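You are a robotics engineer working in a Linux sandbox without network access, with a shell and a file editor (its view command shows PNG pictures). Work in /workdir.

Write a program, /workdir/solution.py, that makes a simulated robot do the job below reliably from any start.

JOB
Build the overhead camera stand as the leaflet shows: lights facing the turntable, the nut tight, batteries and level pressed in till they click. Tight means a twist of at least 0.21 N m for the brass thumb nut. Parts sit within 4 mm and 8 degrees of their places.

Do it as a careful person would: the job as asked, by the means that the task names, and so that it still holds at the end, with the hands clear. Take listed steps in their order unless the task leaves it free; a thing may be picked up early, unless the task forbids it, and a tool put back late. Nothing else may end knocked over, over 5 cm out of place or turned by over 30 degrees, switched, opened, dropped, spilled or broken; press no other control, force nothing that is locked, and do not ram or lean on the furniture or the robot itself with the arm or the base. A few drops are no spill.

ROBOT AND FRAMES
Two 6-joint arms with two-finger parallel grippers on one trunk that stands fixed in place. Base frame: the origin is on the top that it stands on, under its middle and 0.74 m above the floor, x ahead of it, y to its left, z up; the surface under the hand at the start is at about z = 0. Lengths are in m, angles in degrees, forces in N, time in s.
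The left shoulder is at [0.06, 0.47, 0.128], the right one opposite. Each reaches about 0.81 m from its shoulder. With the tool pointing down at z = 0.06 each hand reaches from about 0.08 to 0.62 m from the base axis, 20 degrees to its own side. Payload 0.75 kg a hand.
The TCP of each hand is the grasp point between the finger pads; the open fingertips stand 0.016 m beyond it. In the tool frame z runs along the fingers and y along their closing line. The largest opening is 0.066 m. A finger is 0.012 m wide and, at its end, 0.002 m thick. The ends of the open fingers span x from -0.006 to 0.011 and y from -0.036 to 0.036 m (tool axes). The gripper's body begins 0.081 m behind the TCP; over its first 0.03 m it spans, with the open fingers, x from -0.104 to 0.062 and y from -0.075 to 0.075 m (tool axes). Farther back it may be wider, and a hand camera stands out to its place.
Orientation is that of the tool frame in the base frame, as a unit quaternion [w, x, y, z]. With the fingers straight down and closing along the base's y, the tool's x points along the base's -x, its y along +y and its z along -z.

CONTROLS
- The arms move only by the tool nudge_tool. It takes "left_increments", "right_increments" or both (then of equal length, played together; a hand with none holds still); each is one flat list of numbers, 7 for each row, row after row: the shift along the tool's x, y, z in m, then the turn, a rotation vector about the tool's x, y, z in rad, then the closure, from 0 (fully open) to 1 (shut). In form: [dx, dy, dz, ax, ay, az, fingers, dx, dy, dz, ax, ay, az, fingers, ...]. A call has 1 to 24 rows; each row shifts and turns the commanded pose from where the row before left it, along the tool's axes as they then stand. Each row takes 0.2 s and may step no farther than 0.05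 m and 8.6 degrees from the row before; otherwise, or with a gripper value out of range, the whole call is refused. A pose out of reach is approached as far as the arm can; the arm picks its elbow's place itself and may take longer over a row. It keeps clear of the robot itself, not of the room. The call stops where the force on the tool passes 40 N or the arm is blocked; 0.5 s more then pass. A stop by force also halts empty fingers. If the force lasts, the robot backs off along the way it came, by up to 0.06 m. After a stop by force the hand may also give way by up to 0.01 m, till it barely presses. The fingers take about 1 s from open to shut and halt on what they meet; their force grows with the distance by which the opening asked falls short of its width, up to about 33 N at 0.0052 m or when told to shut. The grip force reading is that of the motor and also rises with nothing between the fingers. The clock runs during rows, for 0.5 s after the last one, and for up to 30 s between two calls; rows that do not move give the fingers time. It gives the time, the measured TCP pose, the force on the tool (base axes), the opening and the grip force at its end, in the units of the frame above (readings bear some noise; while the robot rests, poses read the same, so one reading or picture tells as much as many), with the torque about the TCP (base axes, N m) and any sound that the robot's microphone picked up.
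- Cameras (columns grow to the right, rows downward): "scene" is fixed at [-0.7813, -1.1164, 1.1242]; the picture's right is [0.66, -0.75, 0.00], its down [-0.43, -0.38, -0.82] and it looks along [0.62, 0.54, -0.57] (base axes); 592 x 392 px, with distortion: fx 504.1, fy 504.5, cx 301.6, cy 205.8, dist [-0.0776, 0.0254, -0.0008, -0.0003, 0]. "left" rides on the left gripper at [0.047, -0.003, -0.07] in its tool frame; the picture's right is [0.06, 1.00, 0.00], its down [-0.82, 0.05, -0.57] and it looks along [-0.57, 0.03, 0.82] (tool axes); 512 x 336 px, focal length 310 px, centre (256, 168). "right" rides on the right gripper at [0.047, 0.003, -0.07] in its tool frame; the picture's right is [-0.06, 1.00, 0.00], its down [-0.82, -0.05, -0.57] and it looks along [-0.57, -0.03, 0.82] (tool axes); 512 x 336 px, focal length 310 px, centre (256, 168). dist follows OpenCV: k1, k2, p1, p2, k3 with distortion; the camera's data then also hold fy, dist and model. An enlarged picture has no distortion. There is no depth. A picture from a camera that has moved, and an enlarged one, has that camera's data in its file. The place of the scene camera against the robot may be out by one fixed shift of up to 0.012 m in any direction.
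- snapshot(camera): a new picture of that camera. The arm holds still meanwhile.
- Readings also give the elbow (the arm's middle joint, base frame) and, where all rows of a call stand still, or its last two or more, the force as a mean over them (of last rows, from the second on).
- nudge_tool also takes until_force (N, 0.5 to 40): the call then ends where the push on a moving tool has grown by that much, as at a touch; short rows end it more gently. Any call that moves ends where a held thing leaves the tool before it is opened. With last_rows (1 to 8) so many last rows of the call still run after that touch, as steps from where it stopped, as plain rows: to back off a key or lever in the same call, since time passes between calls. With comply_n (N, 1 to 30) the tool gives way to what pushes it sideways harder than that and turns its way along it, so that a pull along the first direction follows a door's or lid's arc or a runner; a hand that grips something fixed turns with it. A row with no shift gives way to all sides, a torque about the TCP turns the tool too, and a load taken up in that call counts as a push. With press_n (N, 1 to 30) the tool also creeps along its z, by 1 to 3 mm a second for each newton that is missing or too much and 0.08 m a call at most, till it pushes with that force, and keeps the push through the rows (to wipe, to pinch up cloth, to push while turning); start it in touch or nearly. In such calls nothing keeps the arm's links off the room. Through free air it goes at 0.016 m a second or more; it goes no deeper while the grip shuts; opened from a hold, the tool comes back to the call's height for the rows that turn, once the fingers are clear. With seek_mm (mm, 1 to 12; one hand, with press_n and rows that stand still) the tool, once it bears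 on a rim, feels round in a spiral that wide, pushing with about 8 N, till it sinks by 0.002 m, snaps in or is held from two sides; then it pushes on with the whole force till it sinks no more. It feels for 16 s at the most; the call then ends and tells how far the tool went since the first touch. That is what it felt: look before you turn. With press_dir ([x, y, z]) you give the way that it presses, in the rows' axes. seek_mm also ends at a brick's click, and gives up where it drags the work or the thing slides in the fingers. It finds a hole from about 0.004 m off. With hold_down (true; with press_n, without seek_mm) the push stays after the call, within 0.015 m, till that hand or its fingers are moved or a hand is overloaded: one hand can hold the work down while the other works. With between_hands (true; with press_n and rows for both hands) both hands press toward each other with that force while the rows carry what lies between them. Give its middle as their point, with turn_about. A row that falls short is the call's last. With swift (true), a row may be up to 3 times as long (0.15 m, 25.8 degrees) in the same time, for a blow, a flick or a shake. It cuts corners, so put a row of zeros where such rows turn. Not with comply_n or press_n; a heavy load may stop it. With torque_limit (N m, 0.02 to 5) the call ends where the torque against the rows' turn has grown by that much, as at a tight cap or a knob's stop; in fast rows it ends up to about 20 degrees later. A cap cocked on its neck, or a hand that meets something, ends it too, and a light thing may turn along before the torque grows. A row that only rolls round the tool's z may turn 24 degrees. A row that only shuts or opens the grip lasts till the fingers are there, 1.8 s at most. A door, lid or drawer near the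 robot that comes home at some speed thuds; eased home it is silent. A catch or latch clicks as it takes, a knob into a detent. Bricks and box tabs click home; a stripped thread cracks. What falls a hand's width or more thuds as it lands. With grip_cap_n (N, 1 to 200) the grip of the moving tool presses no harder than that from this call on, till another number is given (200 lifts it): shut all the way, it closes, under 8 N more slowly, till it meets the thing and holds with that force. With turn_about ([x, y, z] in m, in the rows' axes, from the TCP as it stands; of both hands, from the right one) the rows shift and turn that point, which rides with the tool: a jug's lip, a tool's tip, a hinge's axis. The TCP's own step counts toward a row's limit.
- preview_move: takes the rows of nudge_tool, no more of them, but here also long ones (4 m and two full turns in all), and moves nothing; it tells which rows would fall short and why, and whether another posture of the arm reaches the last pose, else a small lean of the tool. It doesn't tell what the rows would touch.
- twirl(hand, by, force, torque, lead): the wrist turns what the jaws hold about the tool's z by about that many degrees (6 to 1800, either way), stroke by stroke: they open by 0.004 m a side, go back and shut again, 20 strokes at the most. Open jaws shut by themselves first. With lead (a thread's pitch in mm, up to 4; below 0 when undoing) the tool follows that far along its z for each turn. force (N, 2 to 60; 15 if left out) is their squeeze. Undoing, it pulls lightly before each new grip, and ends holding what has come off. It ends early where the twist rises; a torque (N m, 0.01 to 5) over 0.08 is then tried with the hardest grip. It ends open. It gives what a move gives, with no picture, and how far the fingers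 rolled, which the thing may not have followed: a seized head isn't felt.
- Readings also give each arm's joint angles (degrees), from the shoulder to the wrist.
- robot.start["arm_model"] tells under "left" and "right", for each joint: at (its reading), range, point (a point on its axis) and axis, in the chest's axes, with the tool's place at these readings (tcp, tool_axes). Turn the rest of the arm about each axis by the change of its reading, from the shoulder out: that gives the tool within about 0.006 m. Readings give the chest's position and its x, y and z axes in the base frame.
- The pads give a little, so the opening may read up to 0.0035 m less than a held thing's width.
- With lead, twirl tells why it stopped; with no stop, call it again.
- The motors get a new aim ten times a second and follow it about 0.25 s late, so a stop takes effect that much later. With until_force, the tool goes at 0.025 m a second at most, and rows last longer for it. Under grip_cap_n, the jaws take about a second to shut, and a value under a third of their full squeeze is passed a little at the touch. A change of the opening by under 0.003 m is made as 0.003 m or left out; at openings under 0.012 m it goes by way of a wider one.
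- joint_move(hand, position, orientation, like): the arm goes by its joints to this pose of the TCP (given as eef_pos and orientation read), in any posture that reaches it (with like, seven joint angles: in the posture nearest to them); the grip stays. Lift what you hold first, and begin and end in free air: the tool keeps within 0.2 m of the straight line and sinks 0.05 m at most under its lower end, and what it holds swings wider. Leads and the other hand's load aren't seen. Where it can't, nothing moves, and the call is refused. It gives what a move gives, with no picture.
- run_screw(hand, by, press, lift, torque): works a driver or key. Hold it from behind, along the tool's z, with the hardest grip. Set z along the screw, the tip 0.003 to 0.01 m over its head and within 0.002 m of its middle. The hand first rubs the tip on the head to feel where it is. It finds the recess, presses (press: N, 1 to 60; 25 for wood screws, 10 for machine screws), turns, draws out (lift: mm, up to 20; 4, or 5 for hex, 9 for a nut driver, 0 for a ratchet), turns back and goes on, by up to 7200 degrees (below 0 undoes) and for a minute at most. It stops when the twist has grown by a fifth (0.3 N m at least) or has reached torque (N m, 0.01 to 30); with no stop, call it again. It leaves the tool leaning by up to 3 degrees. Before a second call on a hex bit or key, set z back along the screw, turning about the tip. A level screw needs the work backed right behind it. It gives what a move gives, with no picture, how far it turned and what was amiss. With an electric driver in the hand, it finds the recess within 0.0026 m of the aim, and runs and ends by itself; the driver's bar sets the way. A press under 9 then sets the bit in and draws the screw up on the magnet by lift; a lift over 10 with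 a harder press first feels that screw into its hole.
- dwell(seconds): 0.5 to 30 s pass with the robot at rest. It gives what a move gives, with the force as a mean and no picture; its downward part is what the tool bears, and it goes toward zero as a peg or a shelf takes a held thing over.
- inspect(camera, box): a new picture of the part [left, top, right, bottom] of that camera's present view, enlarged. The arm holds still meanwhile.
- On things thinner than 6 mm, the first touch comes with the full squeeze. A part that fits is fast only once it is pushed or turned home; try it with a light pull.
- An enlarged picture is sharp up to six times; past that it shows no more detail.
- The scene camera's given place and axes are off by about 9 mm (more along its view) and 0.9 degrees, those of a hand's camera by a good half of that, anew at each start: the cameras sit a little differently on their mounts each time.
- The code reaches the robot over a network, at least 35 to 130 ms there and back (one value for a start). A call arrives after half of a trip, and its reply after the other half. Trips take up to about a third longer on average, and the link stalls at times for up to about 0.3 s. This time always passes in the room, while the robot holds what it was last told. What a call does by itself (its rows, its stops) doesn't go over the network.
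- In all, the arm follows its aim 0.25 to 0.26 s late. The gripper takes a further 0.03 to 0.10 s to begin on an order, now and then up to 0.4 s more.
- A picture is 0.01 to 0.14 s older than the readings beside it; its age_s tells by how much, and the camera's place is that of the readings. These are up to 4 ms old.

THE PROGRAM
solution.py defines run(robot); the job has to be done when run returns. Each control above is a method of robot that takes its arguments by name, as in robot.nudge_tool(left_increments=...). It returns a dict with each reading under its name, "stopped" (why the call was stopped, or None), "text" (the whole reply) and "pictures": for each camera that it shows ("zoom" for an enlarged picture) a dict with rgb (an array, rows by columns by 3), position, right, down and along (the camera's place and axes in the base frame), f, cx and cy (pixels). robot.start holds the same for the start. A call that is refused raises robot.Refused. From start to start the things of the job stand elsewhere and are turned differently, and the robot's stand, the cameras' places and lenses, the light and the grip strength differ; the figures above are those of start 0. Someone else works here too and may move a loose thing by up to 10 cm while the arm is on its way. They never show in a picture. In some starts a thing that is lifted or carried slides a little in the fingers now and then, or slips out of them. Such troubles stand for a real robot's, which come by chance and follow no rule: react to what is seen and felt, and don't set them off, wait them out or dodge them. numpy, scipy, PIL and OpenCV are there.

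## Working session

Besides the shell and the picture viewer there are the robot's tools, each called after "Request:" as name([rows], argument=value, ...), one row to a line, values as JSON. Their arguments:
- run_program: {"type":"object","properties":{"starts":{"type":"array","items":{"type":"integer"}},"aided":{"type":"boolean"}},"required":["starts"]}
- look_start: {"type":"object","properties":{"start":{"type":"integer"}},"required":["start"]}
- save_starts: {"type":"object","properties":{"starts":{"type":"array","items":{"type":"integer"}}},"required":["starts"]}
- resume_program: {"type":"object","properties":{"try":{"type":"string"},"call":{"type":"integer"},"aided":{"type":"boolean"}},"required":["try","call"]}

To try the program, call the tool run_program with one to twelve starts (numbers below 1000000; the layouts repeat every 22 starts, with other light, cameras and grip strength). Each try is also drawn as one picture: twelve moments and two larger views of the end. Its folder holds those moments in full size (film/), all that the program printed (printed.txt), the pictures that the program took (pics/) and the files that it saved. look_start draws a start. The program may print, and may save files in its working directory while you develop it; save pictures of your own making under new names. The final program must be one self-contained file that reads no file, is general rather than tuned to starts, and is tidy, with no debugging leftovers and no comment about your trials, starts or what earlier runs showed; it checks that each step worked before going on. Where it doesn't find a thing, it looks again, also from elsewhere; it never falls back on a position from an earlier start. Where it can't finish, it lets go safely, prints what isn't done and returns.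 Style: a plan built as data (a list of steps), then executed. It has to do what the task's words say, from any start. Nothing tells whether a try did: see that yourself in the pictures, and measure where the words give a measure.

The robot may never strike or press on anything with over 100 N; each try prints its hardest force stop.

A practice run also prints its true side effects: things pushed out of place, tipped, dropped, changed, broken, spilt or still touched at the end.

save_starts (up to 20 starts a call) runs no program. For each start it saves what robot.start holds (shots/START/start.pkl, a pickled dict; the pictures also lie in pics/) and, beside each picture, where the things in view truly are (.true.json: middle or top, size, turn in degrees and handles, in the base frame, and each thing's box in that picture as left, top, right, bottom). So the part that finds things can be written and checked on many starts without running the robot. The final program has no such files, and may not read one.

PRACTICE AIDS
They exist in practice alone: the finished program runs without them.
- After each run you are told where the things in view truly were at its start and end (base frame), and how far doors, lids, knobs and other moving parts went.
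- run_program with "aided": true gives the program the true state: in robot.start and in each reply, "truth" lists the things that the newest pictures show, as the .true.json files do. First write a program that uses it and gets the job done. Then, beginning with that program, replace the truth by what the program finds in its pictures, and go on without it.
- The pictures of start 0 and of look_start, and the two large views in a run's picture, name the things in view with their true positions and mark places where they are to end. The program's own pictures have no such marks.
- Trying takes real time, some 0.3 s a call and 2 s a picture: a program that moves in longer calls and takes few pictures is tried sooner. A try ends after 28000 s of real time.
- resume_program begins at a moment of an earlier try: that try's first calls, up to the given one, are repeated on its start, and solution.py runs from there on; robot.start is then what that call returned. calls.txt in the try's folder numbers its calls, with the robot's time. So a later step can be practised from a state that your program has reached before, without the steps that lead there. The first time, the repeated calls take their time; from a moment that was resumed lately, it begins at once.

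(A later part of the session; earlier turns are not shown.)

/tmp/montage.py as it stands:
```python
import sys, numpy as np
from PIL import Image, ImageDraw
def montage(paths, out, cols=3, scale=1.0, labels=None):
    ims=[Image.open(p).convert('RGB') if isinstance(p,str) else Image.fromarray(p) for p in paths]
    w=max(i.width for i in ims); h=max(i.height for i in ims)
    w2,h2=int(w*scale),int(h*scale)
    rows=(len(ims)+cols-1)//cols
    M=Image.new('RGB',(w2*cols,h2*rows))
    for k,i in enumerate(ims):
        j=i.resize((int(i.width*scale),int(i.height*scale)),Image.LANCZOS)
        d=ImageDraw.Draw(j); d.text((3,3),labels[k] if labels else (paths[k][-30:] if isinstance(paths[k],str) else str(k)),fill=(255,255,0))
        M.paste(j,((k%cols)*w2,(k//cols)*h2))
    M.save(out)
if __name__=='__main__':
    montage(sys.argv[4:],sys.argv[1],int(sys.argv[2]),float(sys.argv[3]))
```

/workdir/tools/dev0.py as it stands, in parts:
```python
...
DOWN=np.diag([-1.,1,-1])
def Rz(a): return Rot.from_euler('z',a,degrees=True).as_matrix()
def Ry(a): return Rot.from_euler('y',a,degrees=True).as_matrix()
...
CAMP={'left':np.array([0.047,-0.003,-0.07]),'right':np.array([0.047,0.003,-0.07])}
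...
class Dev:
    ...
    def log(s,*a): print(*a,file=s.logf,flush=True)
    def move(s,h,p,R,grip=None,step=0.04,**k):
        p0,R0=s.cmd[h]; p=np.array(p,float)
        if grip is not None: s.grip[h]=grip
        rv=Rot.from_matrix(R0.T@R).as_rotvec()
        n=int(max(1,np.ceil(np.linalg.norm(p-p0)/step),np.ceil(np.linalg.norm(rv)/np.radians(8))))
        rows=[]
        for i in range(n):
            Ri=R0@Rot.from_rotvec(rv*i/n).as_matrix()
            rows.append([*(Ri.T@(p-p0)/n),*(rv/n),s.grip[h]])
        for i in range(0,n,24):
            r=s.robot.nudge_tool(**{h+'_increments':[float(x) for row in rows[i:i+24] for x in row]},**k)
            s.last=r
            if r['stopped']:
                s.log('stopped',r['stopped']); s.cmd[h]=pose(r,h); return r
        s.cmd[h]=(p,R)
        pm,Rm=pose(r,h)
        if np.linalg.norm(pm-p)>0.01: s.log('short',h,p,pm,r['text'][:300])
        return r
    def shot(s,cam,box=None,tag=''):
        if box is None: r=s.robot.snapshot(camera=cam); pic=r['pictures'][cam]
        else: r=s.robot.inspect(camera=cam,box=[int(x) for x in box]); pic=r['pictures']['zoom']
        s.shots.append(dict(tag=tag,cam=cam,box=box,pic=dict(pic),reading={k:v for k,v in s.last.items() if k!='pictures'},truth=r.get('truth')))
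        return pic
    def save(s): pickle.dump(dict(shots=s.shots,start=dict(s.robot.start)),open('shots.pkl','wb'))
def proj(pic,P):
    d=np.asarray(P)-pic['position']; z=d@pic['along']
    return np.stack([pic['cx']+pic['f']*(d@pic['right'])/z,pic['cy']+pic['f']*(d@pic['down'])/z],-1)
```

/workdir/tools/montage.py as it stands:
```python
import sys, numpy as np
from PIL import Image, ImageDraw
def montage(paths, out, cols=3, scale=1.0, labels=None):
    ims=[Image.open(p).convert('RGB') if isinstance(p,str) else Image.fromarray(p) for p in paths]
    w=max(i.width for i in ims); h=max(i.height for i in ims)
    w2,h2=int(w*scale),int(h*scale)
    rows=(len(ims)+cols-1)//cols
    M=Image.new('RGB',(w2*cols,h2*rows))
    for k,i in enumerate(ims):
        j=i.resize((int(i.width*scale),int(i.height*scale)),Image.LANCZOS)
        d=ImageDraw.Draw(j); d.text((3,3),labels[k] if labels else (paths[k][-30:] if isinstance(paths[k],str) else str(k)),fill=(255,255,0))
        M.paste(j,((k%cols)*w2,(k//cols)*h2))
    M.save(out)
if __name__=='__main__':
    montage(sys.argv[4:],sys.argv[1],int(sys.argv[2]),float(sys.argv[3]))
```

```bash
cd /workdir && d=$(ls -d runs/* | tail -1) && cut -c1-400 $d/log.txt && ls $d/pics/*zoom.png | wc -l; python3 tools/montage.py pics/m1.png 3 1.0 $(ls $d/pics/*zoom.png | awk 'NR%6==1||NR%6==2||NR%6==5'); python3 tools/montage.py pics/m2.png 3 1.0 $(ls $d/pics/*zoom.png | awk 'NR%6==3||NR%6==4||NR%6==0')
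```

```text
[{'name': 'stand base', 'centre': [0.318, 0.18, 0.031], 'size': [0.3, 0.205, 0.061], 'yaw': -90.0, 'tilt': 0, 'foot_top_z': [0.0, 0.061]}, {'name': 'turntable', 'centre': [0.196, -0.046, 0.014], 'size': [0.11, 0.11, 0.028], 'yaw': -177.0, 'tilt': 0, 'foot_top_z': [0.0, 0.028]}, {'name': 'camera column', 'centre': [0.225, 0.619, 0.1], 'size': [0.02, 0.02, 0.187], 'yaw': -91.0, 'tilt': 0, 'foot_top_
short right [ 0.2  -0.05  0.26] [ 0.21 -0.06  0.25] t: 22.3
left_eef_pos: [0.4249, 0.5089, 0.1469]
left_orientation: [-0.17, 0.003, 0.985, 0.001]
left_wrist_force: [-0.1, 0.1, 2.5]
left_torque: [-0.01, 0.03, -0.08]
left_finger_gap: 0.0661
left_gripper_force: 0.0
left_joint angles: [-5.1, 16.2, 0.0, 86.2, -1.8, 97.2, -5.4]
left_elbow: [0.2, 0.4819, 0.
short right [ 0.2  -0.05  0.18] [ 0.21 -0.06  0.17] t: 23.3
left_eef_pos: [0.4249, 0.5089, 0.1468]
left_orientation: [-0.17, 0.003, 0.985, 0.001]
left_wrist_force: [0.0, 0.1, 1.0]
left_torque: [0.0, 0.04, -0.03]
left_finger_gap: 0.0661
left_gripper_force: 0.0
left_joint angles: [-5.1, 16.2, 0.0, 86.2, -1.8, 97.2, -5.4]
left_elbow: [0.2, 0.4821, 0.398
short right [ 0.33 -0.3   0.28] [ 0.33 -0.32  0.28] t: 25.6
left_eef_pos: [0.4249, 0.5087, 0.1465]
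left_orientation: [-0.171, 0.003, 0.985, 0.001]
left_wrist_force: [0.6, -0.3, 2.2]
left_torque: [0.01, 0.06, -0.04]
left_finger_gap: 0.0661
left_gripper_force: 0.1
left_joint angles: [-5.1, 16.2, 0.0, 86.3, -1.8, 97.2, -5.4]
left_elbow: [0.2, 0.4821, 0.
short left [0.3  0.08 0.23] [0.3  0.08 0.22] t: 30.4
left_eef_pos: [0.2991, 0.0756, 0.2246]
left_orientation: [0.043, -0.639, 0.767, 0.041]
left_wrist_force: [5.0, -8.5, 3.9]
left_torque: [0.05, 0.01, -0.09]
left_finger_gap: 0.0661
left_gripper_force: 0.1
left_joint angles: [60.5, 25.8, 0.0, 54.4, -4.0, 105.2, 139.2]
left_elbow: [0.151, 0.31, 
short right [ 0.33 -0.3   0.28] [ 0.32 -0.33  0.28] t: 44.2
left_eef_pos: [0.4092, 0.4643, 0.139]
left_orientation: [0.036, -0.641, 0.766, 0.024]
left_wrist_force: [1.4, 1.0, 2.1]
left_mean force: [0.96, 0.69, 1.94]
left_torque: [-0.03, 0.1, -0.05]
left_finger_gap: 0.0661
left_gripper_force: 0.2
left_joint angles: [3.7, -0.1, 0.0, 107.6, -5.0, 71.5, 
short right [ 0.32 -0.28  0.28] [ 0.32 -0.31  0.28] t: 47.0
left_eef_pos: [0.4088, 0.4642, 0.1385]
left_orientation: [0.035, -0.641, 0.766, 0.025]
left_wrist_force: [0.9, 0.2, 2.1]
left_torque: [-0.01, 0.09, -0.05]
left_finger_gap: 0.0661
left_gripper_force: 0.0
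left_joint angles: [3.7, -0.1, 0.0, 107.7, -5.0, 71.5, 85.1]
left_elbow: [0.1188, 0.4661,
short right [ 0.32 -0.28  0.19] [ 0.32 -0.31  0.2 ] t: 48.1
left_eef_pos: [0.4087, 0.4643, 0.1384]
left_orientation: [0.035, -0.641, 0.766, 0.025]
left_wrist_force: [0.0, 0.2, 2.5]
left_torque: [-0.02, 0.07, -0.05]
left_finger_gap: 0.0661
left_gripper_force: 0.1
left_joint angles: [3.7, -0.1, 0.0, 107.7, -5.0, 71.5, 85.1]
left_elbow: [0.1188, 0.4661,
short right [ 0.32 -0.28  0.26] [ 0.32 -0.31  0.25] t: 49.2
left_eef_pos: [0.4086, 0.4643, 0.1382]
left_orientation: [0.035, -0.641, 0.766, 0.025]
left_wrist_force: [0.3, 0.9, 1.5]
left_torque: [-0.04, 0.04, -0.06]
left_finger_gap: 0.0661
left_gripper_force: 0.1
left_joint angles: [3.7, -0.1, 0.0, 107.7, -5.0, 71.5, 85.1]
left_elbow: [0.1188, 0.4661,
short right [ 0.19 -0.11  0.26] [ 0.2  -0.13  0.25] t: 51.0
left_eef_pos: [0.4085, 0.4642, 0.1379]
left_orientation: [0.035, -0.641, 0.766, 0.025]
left_wrist_force: [-0.5, 0.5, 0.9]
left_torque: [-0.04, 0.06, -0.04]
left_finger_gap: 0.0661
left_gripper_force: 0.1
left_joint angles: [3.7, -0.1, 0.0, 107.8, -5.0, 71.5, 85.1]
left_elbow: [0.1188, 0.4661
short right [ 0.19 -0.11  0.17] [ 0.2  -0.13  0.17] t: 52.2
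left_eef_pos: [0.4084, 0.4641, 0.1378]
left_orientation: [0.035, -0.641, 0.766, 0.025]
left_wrist_force: [-0.1, 0.3, 1.5]
left_torque: [-0.03, 0.04, -0.05]
left_finger_gap: 0.0661
left_gripper_force: 0.0
left_joint angles: [3.7, 0.0, 0.0, 107.8, -5.0, 71.5, 85.1]
left_elbow: [0.1188, 0.4661,
short right [ 0.33 -0.3   0.28] [ 0.32 -0.33  0.28] t: 55.1
left_eef_pos: [0.4082, 0.4641, 0.1374]
left_orientation: [0.035, -0.641, 0.766, 0.025]
left_wrist_force: [-0.8, 0.7, 1.0]
left_torque: [-0.02, 0.05, -0.03]
left_finger_gap: 0.0661
left_gripper_force: 0.0
left_joint angles: [3.7, 0.0, 0.0, 107.8, -5.0, 71.5, 85.1]
left_elbow: [0.1188, 0.4661,
short right [ 0.33 -0.3   0.28] [ 0.32 -0.33  0.28] t: 75.2
left_eef_pos: [0.4152, 0.5502, 0.1399]
left_orientation: [0.037, 0.641, 0.766, -0.025]
left_wrist_force: [0.8, -0.7, 2.5]
left_mean force: [0.84, 0.23, 2.33]
left_torque: [-0.01, 0.09, 0.05]
left_finger_gap: 0.0661
left_gripper_force: 0.1
left_joint angles: [-15.5, 3.2, 0.0, 103.3, 5.3, 73.5
short right [ 0.32 -0.15  0.28] [ 0.32 -0.18  0.28] t: 78.1
left_eef_pos: [0.4149, 0.5501, 0.1394]
left_orientation: [0.036, 0.641, 0.766, -0.026]
left_wrist_force: [1.3, -0.1, 1.8]
left_torque: [0.0, 0.06, 0.04]
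left_finger_gap: 0.0661
left_gripper_force: 0.1
left_joint angles: [-15.5, 3.2, 0.0, 103.4, 5.3, 73.5, -96.9]
left_elbow: [0.1339, 0.4902, 
short right [ 0.32 -0.15  0.19] [ 0.32 -0.18  0.19] t: 79.2
left_eef_pos: [0.4149, 0.55, 0.1392]
left_orientation: [0.036, 0.641, 0.766, -0.026]
left_wrist_force: [-0.1, -0.8, 1.0]
left_torque: [0.01, 0.1, 0.0]
left_finger_gap: 0.0661
left_gripper_force: 0.0
left_joint angles: [-15.5, 3.2, 0.0, 103.4, 5.3, 73.5, -96.9]
left_elbow: [0.1339, 0.4902, 0.
short right [ 0.32 -0.15  0.26] [ 0.32 -0.18  0.25] t: 80.4
left_eef_pos: [0.4148, 0.55, 0.139]
left_orientation: [0.036, 0.641, 0.766, -0.027]
left_wrist_force: [0.9, 0.2, 1.9]
left_torque: [0.06, 0.07, 0.03]
left_finger_gap: 0.0661
left_gripper_force: 0.0
left_joint angles: [-15.5, 3.2, 0.0, 103.5, 5.3, 73.5, -96.9]
left_elbow: [0.1339, 0.4902, 0.4
short right [ 0.13 -0.05  0.26] [ 0.14 -0.06  0.25] t: 83.2
left_eef_pos: [0.4144, 0.5498, 0.1385]
left_orientation: [0.036, 0.641, 0.766, -0.027]
left_wrist_force: [0.2, 0.1, 1.3]
left_torque: [0.03, 0.01, 0.04]
left_finger_gap: 0.0661
left_gripper_force: 0.1
left_joint angles: [-15.5, 3.3, 0.0, 103.5, 5.3, 73.5, -96.9]
left_elbow: [0.1339, 0.4902, 
short right [ 0.13 -0.05  0.17] [ 0.14 -0.06  0.17] t: 84.3
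left_eef_pos: [0.4143, 0.5497, 0.1383]
left_orientation: [0.035, 0.641, 0.766, -0.027]
left_wrist_force: [0.1, 0.0, 1.4]
left_torque: [0.06, 0.04, 0.02]
left_finger_gap: 0.0661
left_gripper_force: 0.0
left_joint angles: [-15.5, 3.3, 0.0, 103.5, 5.3, 73.5, -96.9]
left_elbow: [0.1339, 0.4902, 
short right [ 0.33 -0.3   0.28] [ 0.32 -0.33  0.28] t: 86.9
left_eef_pos: [0.4142, 0.5497, 0.138]
left_orientation: [0.036, 0.641, 0.766, -0.028]
left_wrist_force: [0.3, 0.2, 1.8]
left_torque: [0.0, 0.03, 0.04]
left_finger_gap: 0.0661
left_gripper_force: 0.0
left_joint angles: [-15.5, 3.3, 0.0, 103.6, 5.3, 73.5, -96.9]
left_elbow: [0.1339, 0.4902, 0.
18
```

View /workdir/pics/m1.png

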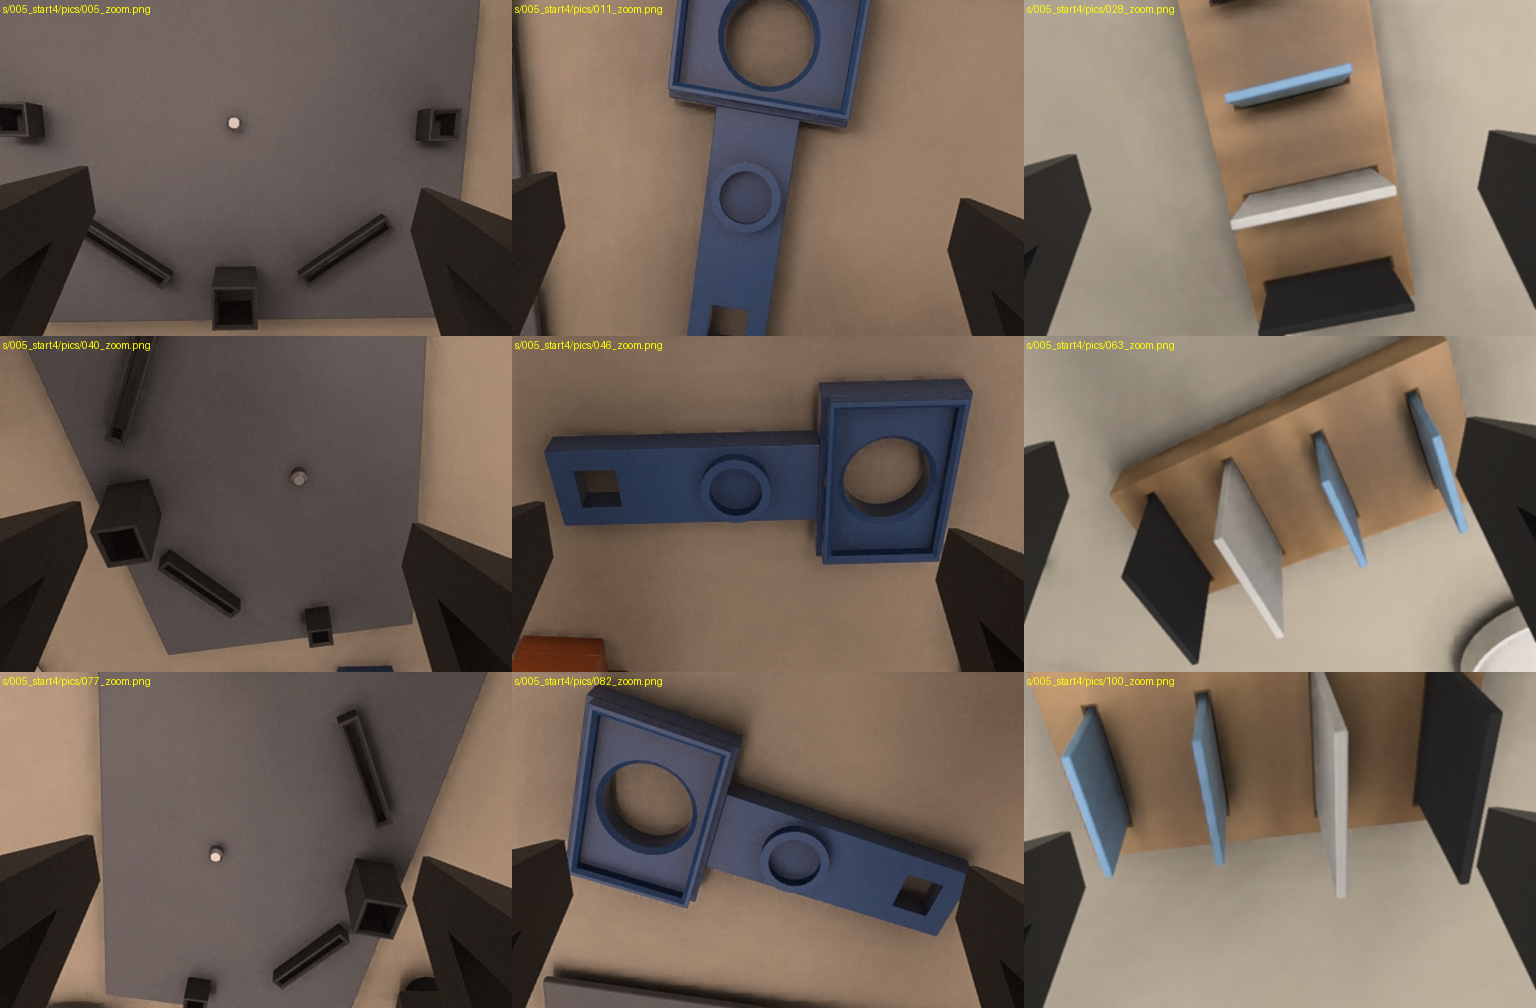

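View /workdir/pics/m2.png

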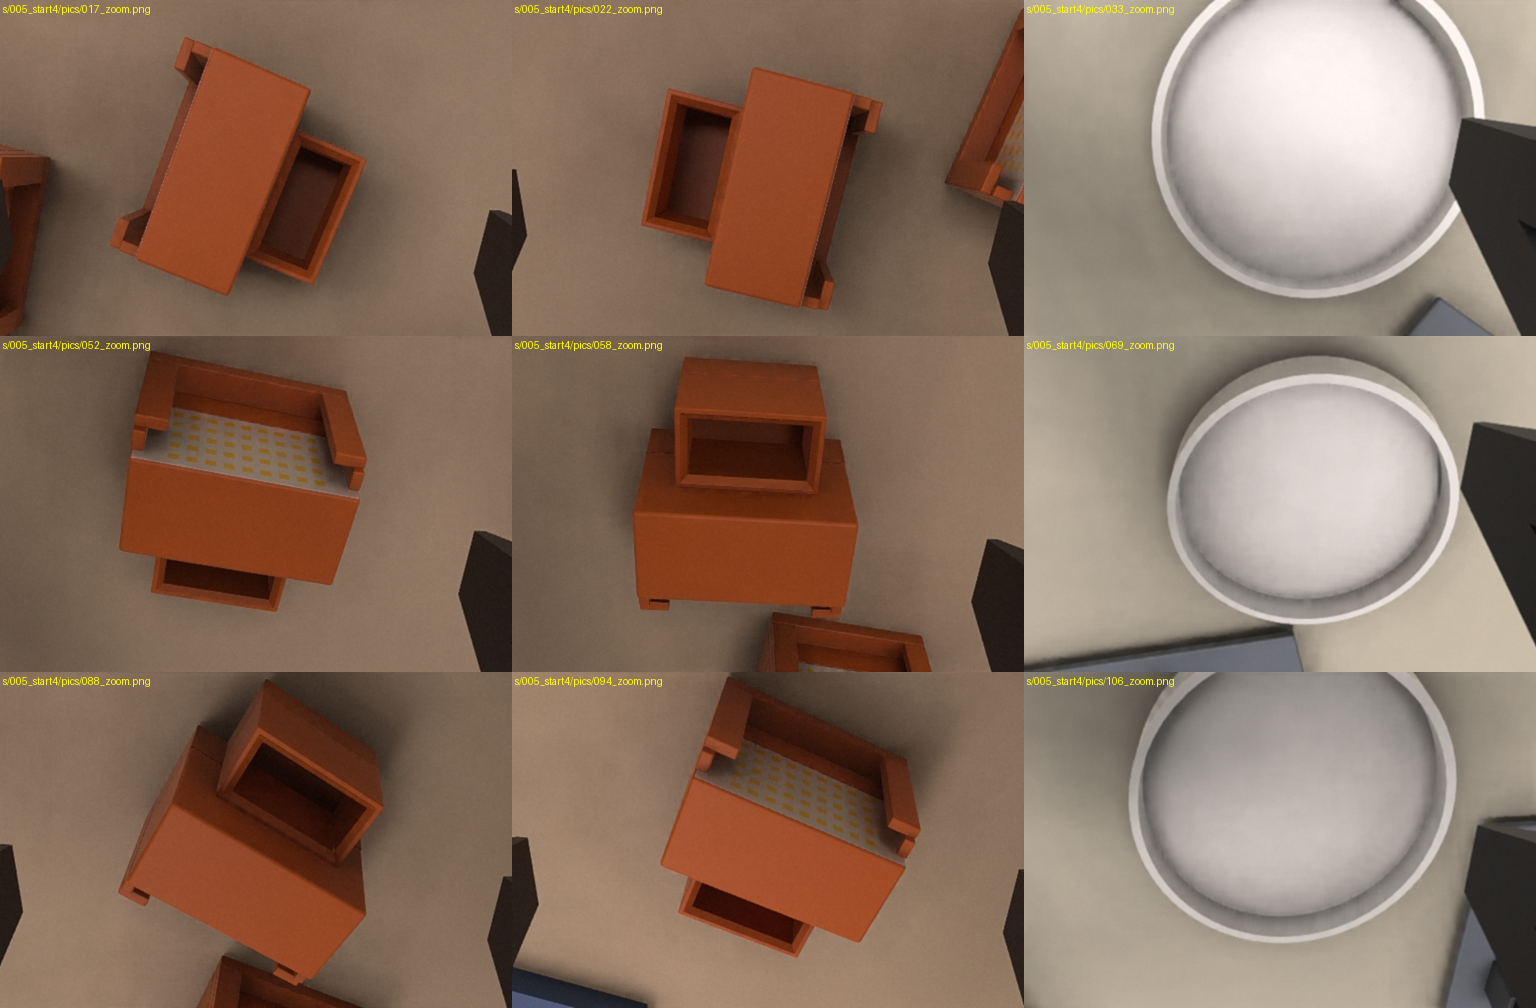

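```bash
cd /workdir && python3 - <<'EOF'
s=open('tools/dev0.py').read()
s=s.replace("""        for i in range(0,n,24):
            r=s.robot.nudge_tool(""","""        rows+=[[0,0,0,0,0,0,s.grip[h]]]*2; n+=2
        for i in range(0,n,24):
            r=s.robot.nudge_tool(""")
s=s.replace("if np.linalg.norm(pm-p)>0.01: s.log('short',h,p,pm,r['text'][:300])","s.log('mv',h,p*1000,(pm-p)*1000,Rot.from_matrix(R.T@Rm).as_rotvec(degrees=True),r[h+'_joint angles'],[k+str(r[k]) for k in r if 'short' in k])\n        if np.linalg.norm(pm-p)>0.012: s.cmd[h]=(pm,Rm)")
open('tools/dev0.py','w').write(s)
EOF
cat > solution.py <<'EOF'
import sys; sys.path.insert(0,'/workdir/tools')
from dev0 import *
def run(robot):
    d=Dev(robot)
    def view(h,name,P,yaw,pitch,dist,half,safe=0.26,zoom=True):
        R=Rz(yaw)@DOWN@Ry(pitch)
        a=np.array([-0.35,0,0.937])
        p=np.array(P)-R@(CAMP[h]+dist*a)
        p0,R0=d.cmd[h]
        zz=max(p0[2],p[2],safe)
        if safe:
            d.move(h,[p0[0],p0[1],zz],R0); d.move(h,[p[0],p[1],zz],R)
        d.move(h,p,R)
        pic=d.shot(h,tag=name)
        if zoom:
            u,v=proj(pic,P); w=310*half/dist
            d.shot(h,[max(0,u-w*1.5),max(0,v-w),min(512,u+w*1.5),min(336,v+w)],tag=name)
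    # start 11
    for yaw,pitch in((0,20),(80,-15),(-70,-15)):
        view('right','camera',[0.418,-0.253,0.025],yaw,pitch,0.2,0.05,0.2)
        view('right','nut',[0.037,-0.306,0.008],yaw/2+60,pitch,0.2,0.035,0.2)
        view('right','level',[0.092,-0.23,0.008],yaw/2+60,pitch,0.2,0.035,0.2)
    for yaw,pitch in((0,20),(-80,-15)):
        view('left','battery',[0.277,0.248,0.007],yaw,pitch,0.25,0.05)
        view('left','coltop',[0.291,0.384,0.18],yaw,pitch,0.17,0.035)
        view('left','block',[0.291,0.384,0.06],yaw,pitch,0.3,0.11)
    view('left','coltop',[0.291,0.384,0.18],60,-30,0.18,0.035)
    view('left','block',[0.291,0.384,0.06],60,-10,0.33,0.11)
    d.move('left',[0.3,0.45,0.3],DOWN)
    d.move('right',[0.25,-0.35,0.25],DOWN)
    for h,sg in (('right',1),('left',-1)):
        for yaw,pitch,dist in((0,20,0.36),(0,0,0.36),(40,10,0.3),(80,20,0.3),(80,0,0.3),(80,-20,0.3),(60,-35,0.3),(120,0,0.3),(170,20,0.3),(120,10,0.25),(60,10,0.25),(0,10,0.28),(-40,20,0.3),(-80,30,0.3),(0,20,0.36)):
            view(h,'cal',[0.28,0.03,0.01],yaw*sg,pitch,dist,0.1,0,False)
        d.move(h,[0.3,-0.4*sg,0.3],DOWN)
    d.save()
EOF
```

```text
(no output)
```

Request:
run_program(starts=[11])

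```text
start 11: the program ran to its end; ended at 152 s after 149 calls; force stops 0; side effects: none; picture: runs/006_start11/film.png
truly, at the start (base frame, m): stand base middle [0.267, 0.03, 0.031], turned -90.0 degrees; turntable middle [0.245, -0.23, 0.014], turned -97.0 degrees; camera column middle [0.291, 0.384, 0.1], turned -84.0 degrees; camera arm middle [0.089, 0.269, 0.009], turned 2.0 degrees; small camera middle [0.418, -0.253, 0.025], turned -176.0 degrees; light post middle [0.236, 0.379, 0.046], turned -84.0 degrees; panel light middle [0.171, 0.293, 0.025], turned -85.0 degrees; daylight diffuser middle [0.272, -0.424, 0.038], turned -59.0 degrees; light post middle [0.346, 0.39, 0.046], turned -84.0 degrees; panel light middle [0.422, 0.268, 0.025], turned 146.0 degrees; daylight diffuser middle [0.31, -0.402, 0.038], turned -59.0 degrees; white bounce card middle [0.348, -0.38, 0.049], turned -59.0 degrees; black bounce card middle [0.386, -0.357, 0.049], turned -59.0 degrees; brass thumb nut middle [0.037, -0.306, 0.008], turned -180.0 degrees; bubble level middle [0.092, -0.23, 0.008], turned -6.0 degrees; light battery middle [0.277, 0.248, 0.007], turned -76.0 degrees
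truly, at the end (base frame, m): stand base middle [0.267, 0.03, 0.031], turned -90.0 degrees; turntable middle [0.245, -0.23, 0.014], turned -97.0 degrees; camera column middle [0.291, 0.384, 0.1], turned -84.0 degrees; camera arm middle [0.089, 0.269, 0.009], turned 2.0 degrees; small camera middle [0.418, -0.253, 0.025], turned -176.0 degrees; light post middle [0.236, 0.379, 0.046], turned -84.0 degrees; panel light middle [0.171, 0.293, 0.025], turned -85.0 degrees; daylight diffuser middle [0.272, -0.424, 0.038], turned -59.0 degrees; light post middle [0.346, 0.39, 0.046], turned -84.0 degrees; panel light middle [0.422, 0.268, 0.025], turned 146.0 degrees; daylight diffuser middle [0.31, -0.402, 0.038], turned -59.0 degrees; white bounce card middle [0.348, -0.38, 0.049], turned -59.0 degrees; black bounce card middle [0.386, -0.357, 0.049], turned -59.0 degrees; brass thumb nut middle [0.037, -0.306, 0.008], turned -180.0 degrees; bubble level middle [0.092, -0.23, 0.008], turned -6.0 degrees; light battery middle [0.277, 0.248, 0.007], turned -76.0 degrees
```

```bash
cd /workdir && d=$(ls -d runs/* | tail -1) && tail -36 $d/log.txt | cut -c1-200 ; python3 tools/montage.py pics/m1.png 3 1.0 $(ls $d/pics/*zoom.png | head -9); python3 tools/montage.py pics/m2.png 3 1.0 $(ls $d/pics/*zoom.png | tail -8)
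```

```text
mv left [233.9  291.11 283.68] [-0.8  -0.81 -4.88] [-0.69 -1.   -0.13] [53.8, -17.2, 0.0, 99.0, -10.0, 103.2, 112.1] []
mv left [233.9  291.11 283.68] [-0.7  -0.81 -4.68] [-0.69 -1.   -0.13] [53.8, -17.3, 0.0, 99.0, -10.0, 103.2, 112.1] []
mv left [300. 450. 300.] [-2.3  0.4 -3.5] [ 0.   -0.11 -0.11] [4.7, -21.4, 0.0, 98.5, 0.0, 102.9, 4.7] []
mv right [ 250. -350.  250.] [-4.9 -3.2 -4.1] [-0.92  0.11 -0.11] [31.5, -26.7, 0.0, 112.3, 0.8, 94.0, 31.5] []
mv right [297.19  27.   288.22] [-11.69 -89.8   -6.12] [-0.43 -4.94 -0.19] [55.6, 36.9, 0.0, 24.7, 15.7, 125.7, 63.8] []
mv right [201.    27.   277.32] [ 46.   -51.5    1.68] [-0.46  9.18 -0.57] [63.8, 41.4, 0.0, 15.9, 10.5, 126.1, 69.1] []
mv right [266.25  14.55 227.96] [-16.05 -34.85  41.04] [-6.4  -1.04 35.79] [63.8, 42.1, 0.0, 16.6, 9.9, 125.1, 65.5] []
mv right [286.03  46.91 228.21] [-35.53 -66.91  38.39] [-19.27  -9.36  73.26] [63.8, 42.1, 0.0, 17.2, 9.9, 124.8, 64.7] []
mv right [272.88 -27.64 221.1 ] [ 3.02  0.54 -5.4 ] [-0.21  0.42  0.14] [64.0, 29.5, 0.0, 49.9, 0.1, 101.1, -15.9] []
mv right [260.95 -95.3  188.53] [ 0.45  1.   -1.53] [-0.26  0.15 -0.4 ] [58.3, 1.5, 0.0, 98.4, 8.4, 61.9, -24.9] []
mv right [ 198.3  -117.51  149.66] [3.3  0.01 2.04] [ 0.   -0.24 -0.61] [71.6, -12.9, 0.0, 126.3, -12.5, 32.5, 19.5] []
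mv right [311.6  -18.73 221.1 ] [-2.1   0.03  4.  ] [ 0.14 -0.21 -0.41] [61.0, 37.8, 0.0, 33.5, 0.1, 108.5, -59.4] []
mv right [263.09  36.03 228.21] [ 19.61 -25.03   1.39] [-3.39 -8.1  21.12] [69.5, 47.6, 0.0, 14.7, -13.1, 116.8, -85.0] []
mv right [288.28  21.66 178.79] [-6.58 -8.26 33.91] [  5.59   0.59 -20.51] [69.5, 49.7, 0.0, 14.1, -12.4, 117.4, -77.3] []
mv right [276.92  18.66 178.79] [ 4.28 -5.56 34.01] [ 15.89  -0.81 -76.02] [69.5, 50.2, 0.0, 13.1, -12.4, 118.1, -73.7] []
mv right [263.18  27.   208.29] [ 16.42 -15.9    2.31] [  25.04   -1.81 -131.15] [69.4, 50.4, 0.0, 13.2, -12.1, 118.9, -69.6] []
mv right [291.63  16.33 228.21] [-11.03  -5.13 -17.91] [  45.85   -3.96 -166.63] [69.3, 50.5, 0.0, 13.0, -11.9, 118.9, -68.8] []
mv right [286.65 -25.   221.82] [ -2.15  10.5  -10.62] [-14.52  -2.23  40.54] [62.4, 12.2, 0.0, 81.3, 3.9, 60.8, -174.7] []
mv right [297.19  27.   288.22] [-13.09 -41.6  -76.72] [-43.85   9.77 114.15] [62.4, 12.0, 0.0, 81.5, 4.0, 60.6, -175.2] []
mv right [ 300. -400.  300.] [-16.  384.8 -87.7] [-23.7   21.44 121.05] [62.4, 11.8, 0.0, 81.6, 4.0, 60.6, -175.2] []
mv left [297.19  33.   288.22] [ 2.31 63.2   2.38] [-0.68 -3.32 -0.12] [51.7, 31.9, 0.0, 32.2, 15.7, 125.9, 59.7] []
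mv left [201.    33.   277.32] [38.9  21.4  -5.42] [-1.95 -1.26 -5.85] [67.4, 23.0, 0.0, 49.4, -1.9, 109.0, 72.6] []
mv left [266.25  45.45 227.96] [-14.15  -2.15  29.34] [ 1.66 -4.71 -8.16] [64.3, 29.0, 0.0, 42.6, 3.6, 112.5, 33.8] []
mv left [286.03  13.09 228.21] [-33.93  30.01  28.69] [ 11.2  -13.94 -47.13] [64.3, 29.1, 0.0, 42.5, 3.7, 112.6, 33.8] []
mv left [272.88  87.64 221.1 ] [-20.88 -44.54  35.3 ] [  2.84   4.86 -48.13] [64.3, 29.2, 0.0, 42.5, 3.7, 112.6, 33.7] []
mv left [260.95 155.3  188.53] [-26.95 -18.8  -20.13] [3.33 1.76 3.18] [57.2, -5.3, 0.0, 109.7, 11.4, 60.6, -30.9] []
mv left [198.3  177.51 149.66] [ 0.8  -0.31  1.54] [ 0.12 -0.49  0.53] [67.0, -24.3, 0.0, 136.3, -7.2, 33.1, 11.2] []
mv left [311.6   78.73 221.1 ] [-0.2   2.47  3.  ] [-0.28 -0.43 -0.16] [57.0, 21.1, 0.0, 61.7, 0.3, 96.7, -62.8] []
mv left [263.09  23.97 228.21] [45.21 27.13 12.79] [  0.85  -0.7  -13.15] [66.9, 23.6, 0.0, 56.7, -18.9, 95.7, -92.4] []
mv left [288.28  38.34 178.79] [12.62 12.06 53.41] [-9.89  6.69 25.52] [67.5, 25.6, 0.0, 55.0, -18.3, 98.8, -82.1] []
mv left [276.92  41.34 178.79] [23.68  8.96 53.01] [-23.52   3.53  83.79] [67.5, 25.7, 0.0, 54.9, -18.3, 98.9, -81.9] []
mv left [263.18  33.   208.29] [35.82 16.5  21.91] [-35.84  -1.77 139.96] [67.7, 26.0, 0.0, 54.6, -18.3, 99.3, -79.3] []
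stopped stopped in row 4 (left hand): the arm was blocked (hand on the other arm); the commanded pose is now the measured one
mv left [286.65  85.   221.82] [  3.25 -18.    -2.02] [ 17.19  -0.36 -42.86] [59.1, 2.6, 0.0, 92.9, 3.3, 57.0, -174.8] []
mv left [297.19  33.   288.22] [ -8.29  34.7  -69.12] [  46.99   10.1  -116.56] [59.1, 2.6, 0.0, 92.9, 3.5, 57.4, -175.1] []
mv left [300. 400. 300.] [ -11.1 -332.2  -80.9] [  26.24   21.11 -123.78] [59.1, 2.6, 0.0, 92.9, 3.4, 57.4, -175.4] []
```

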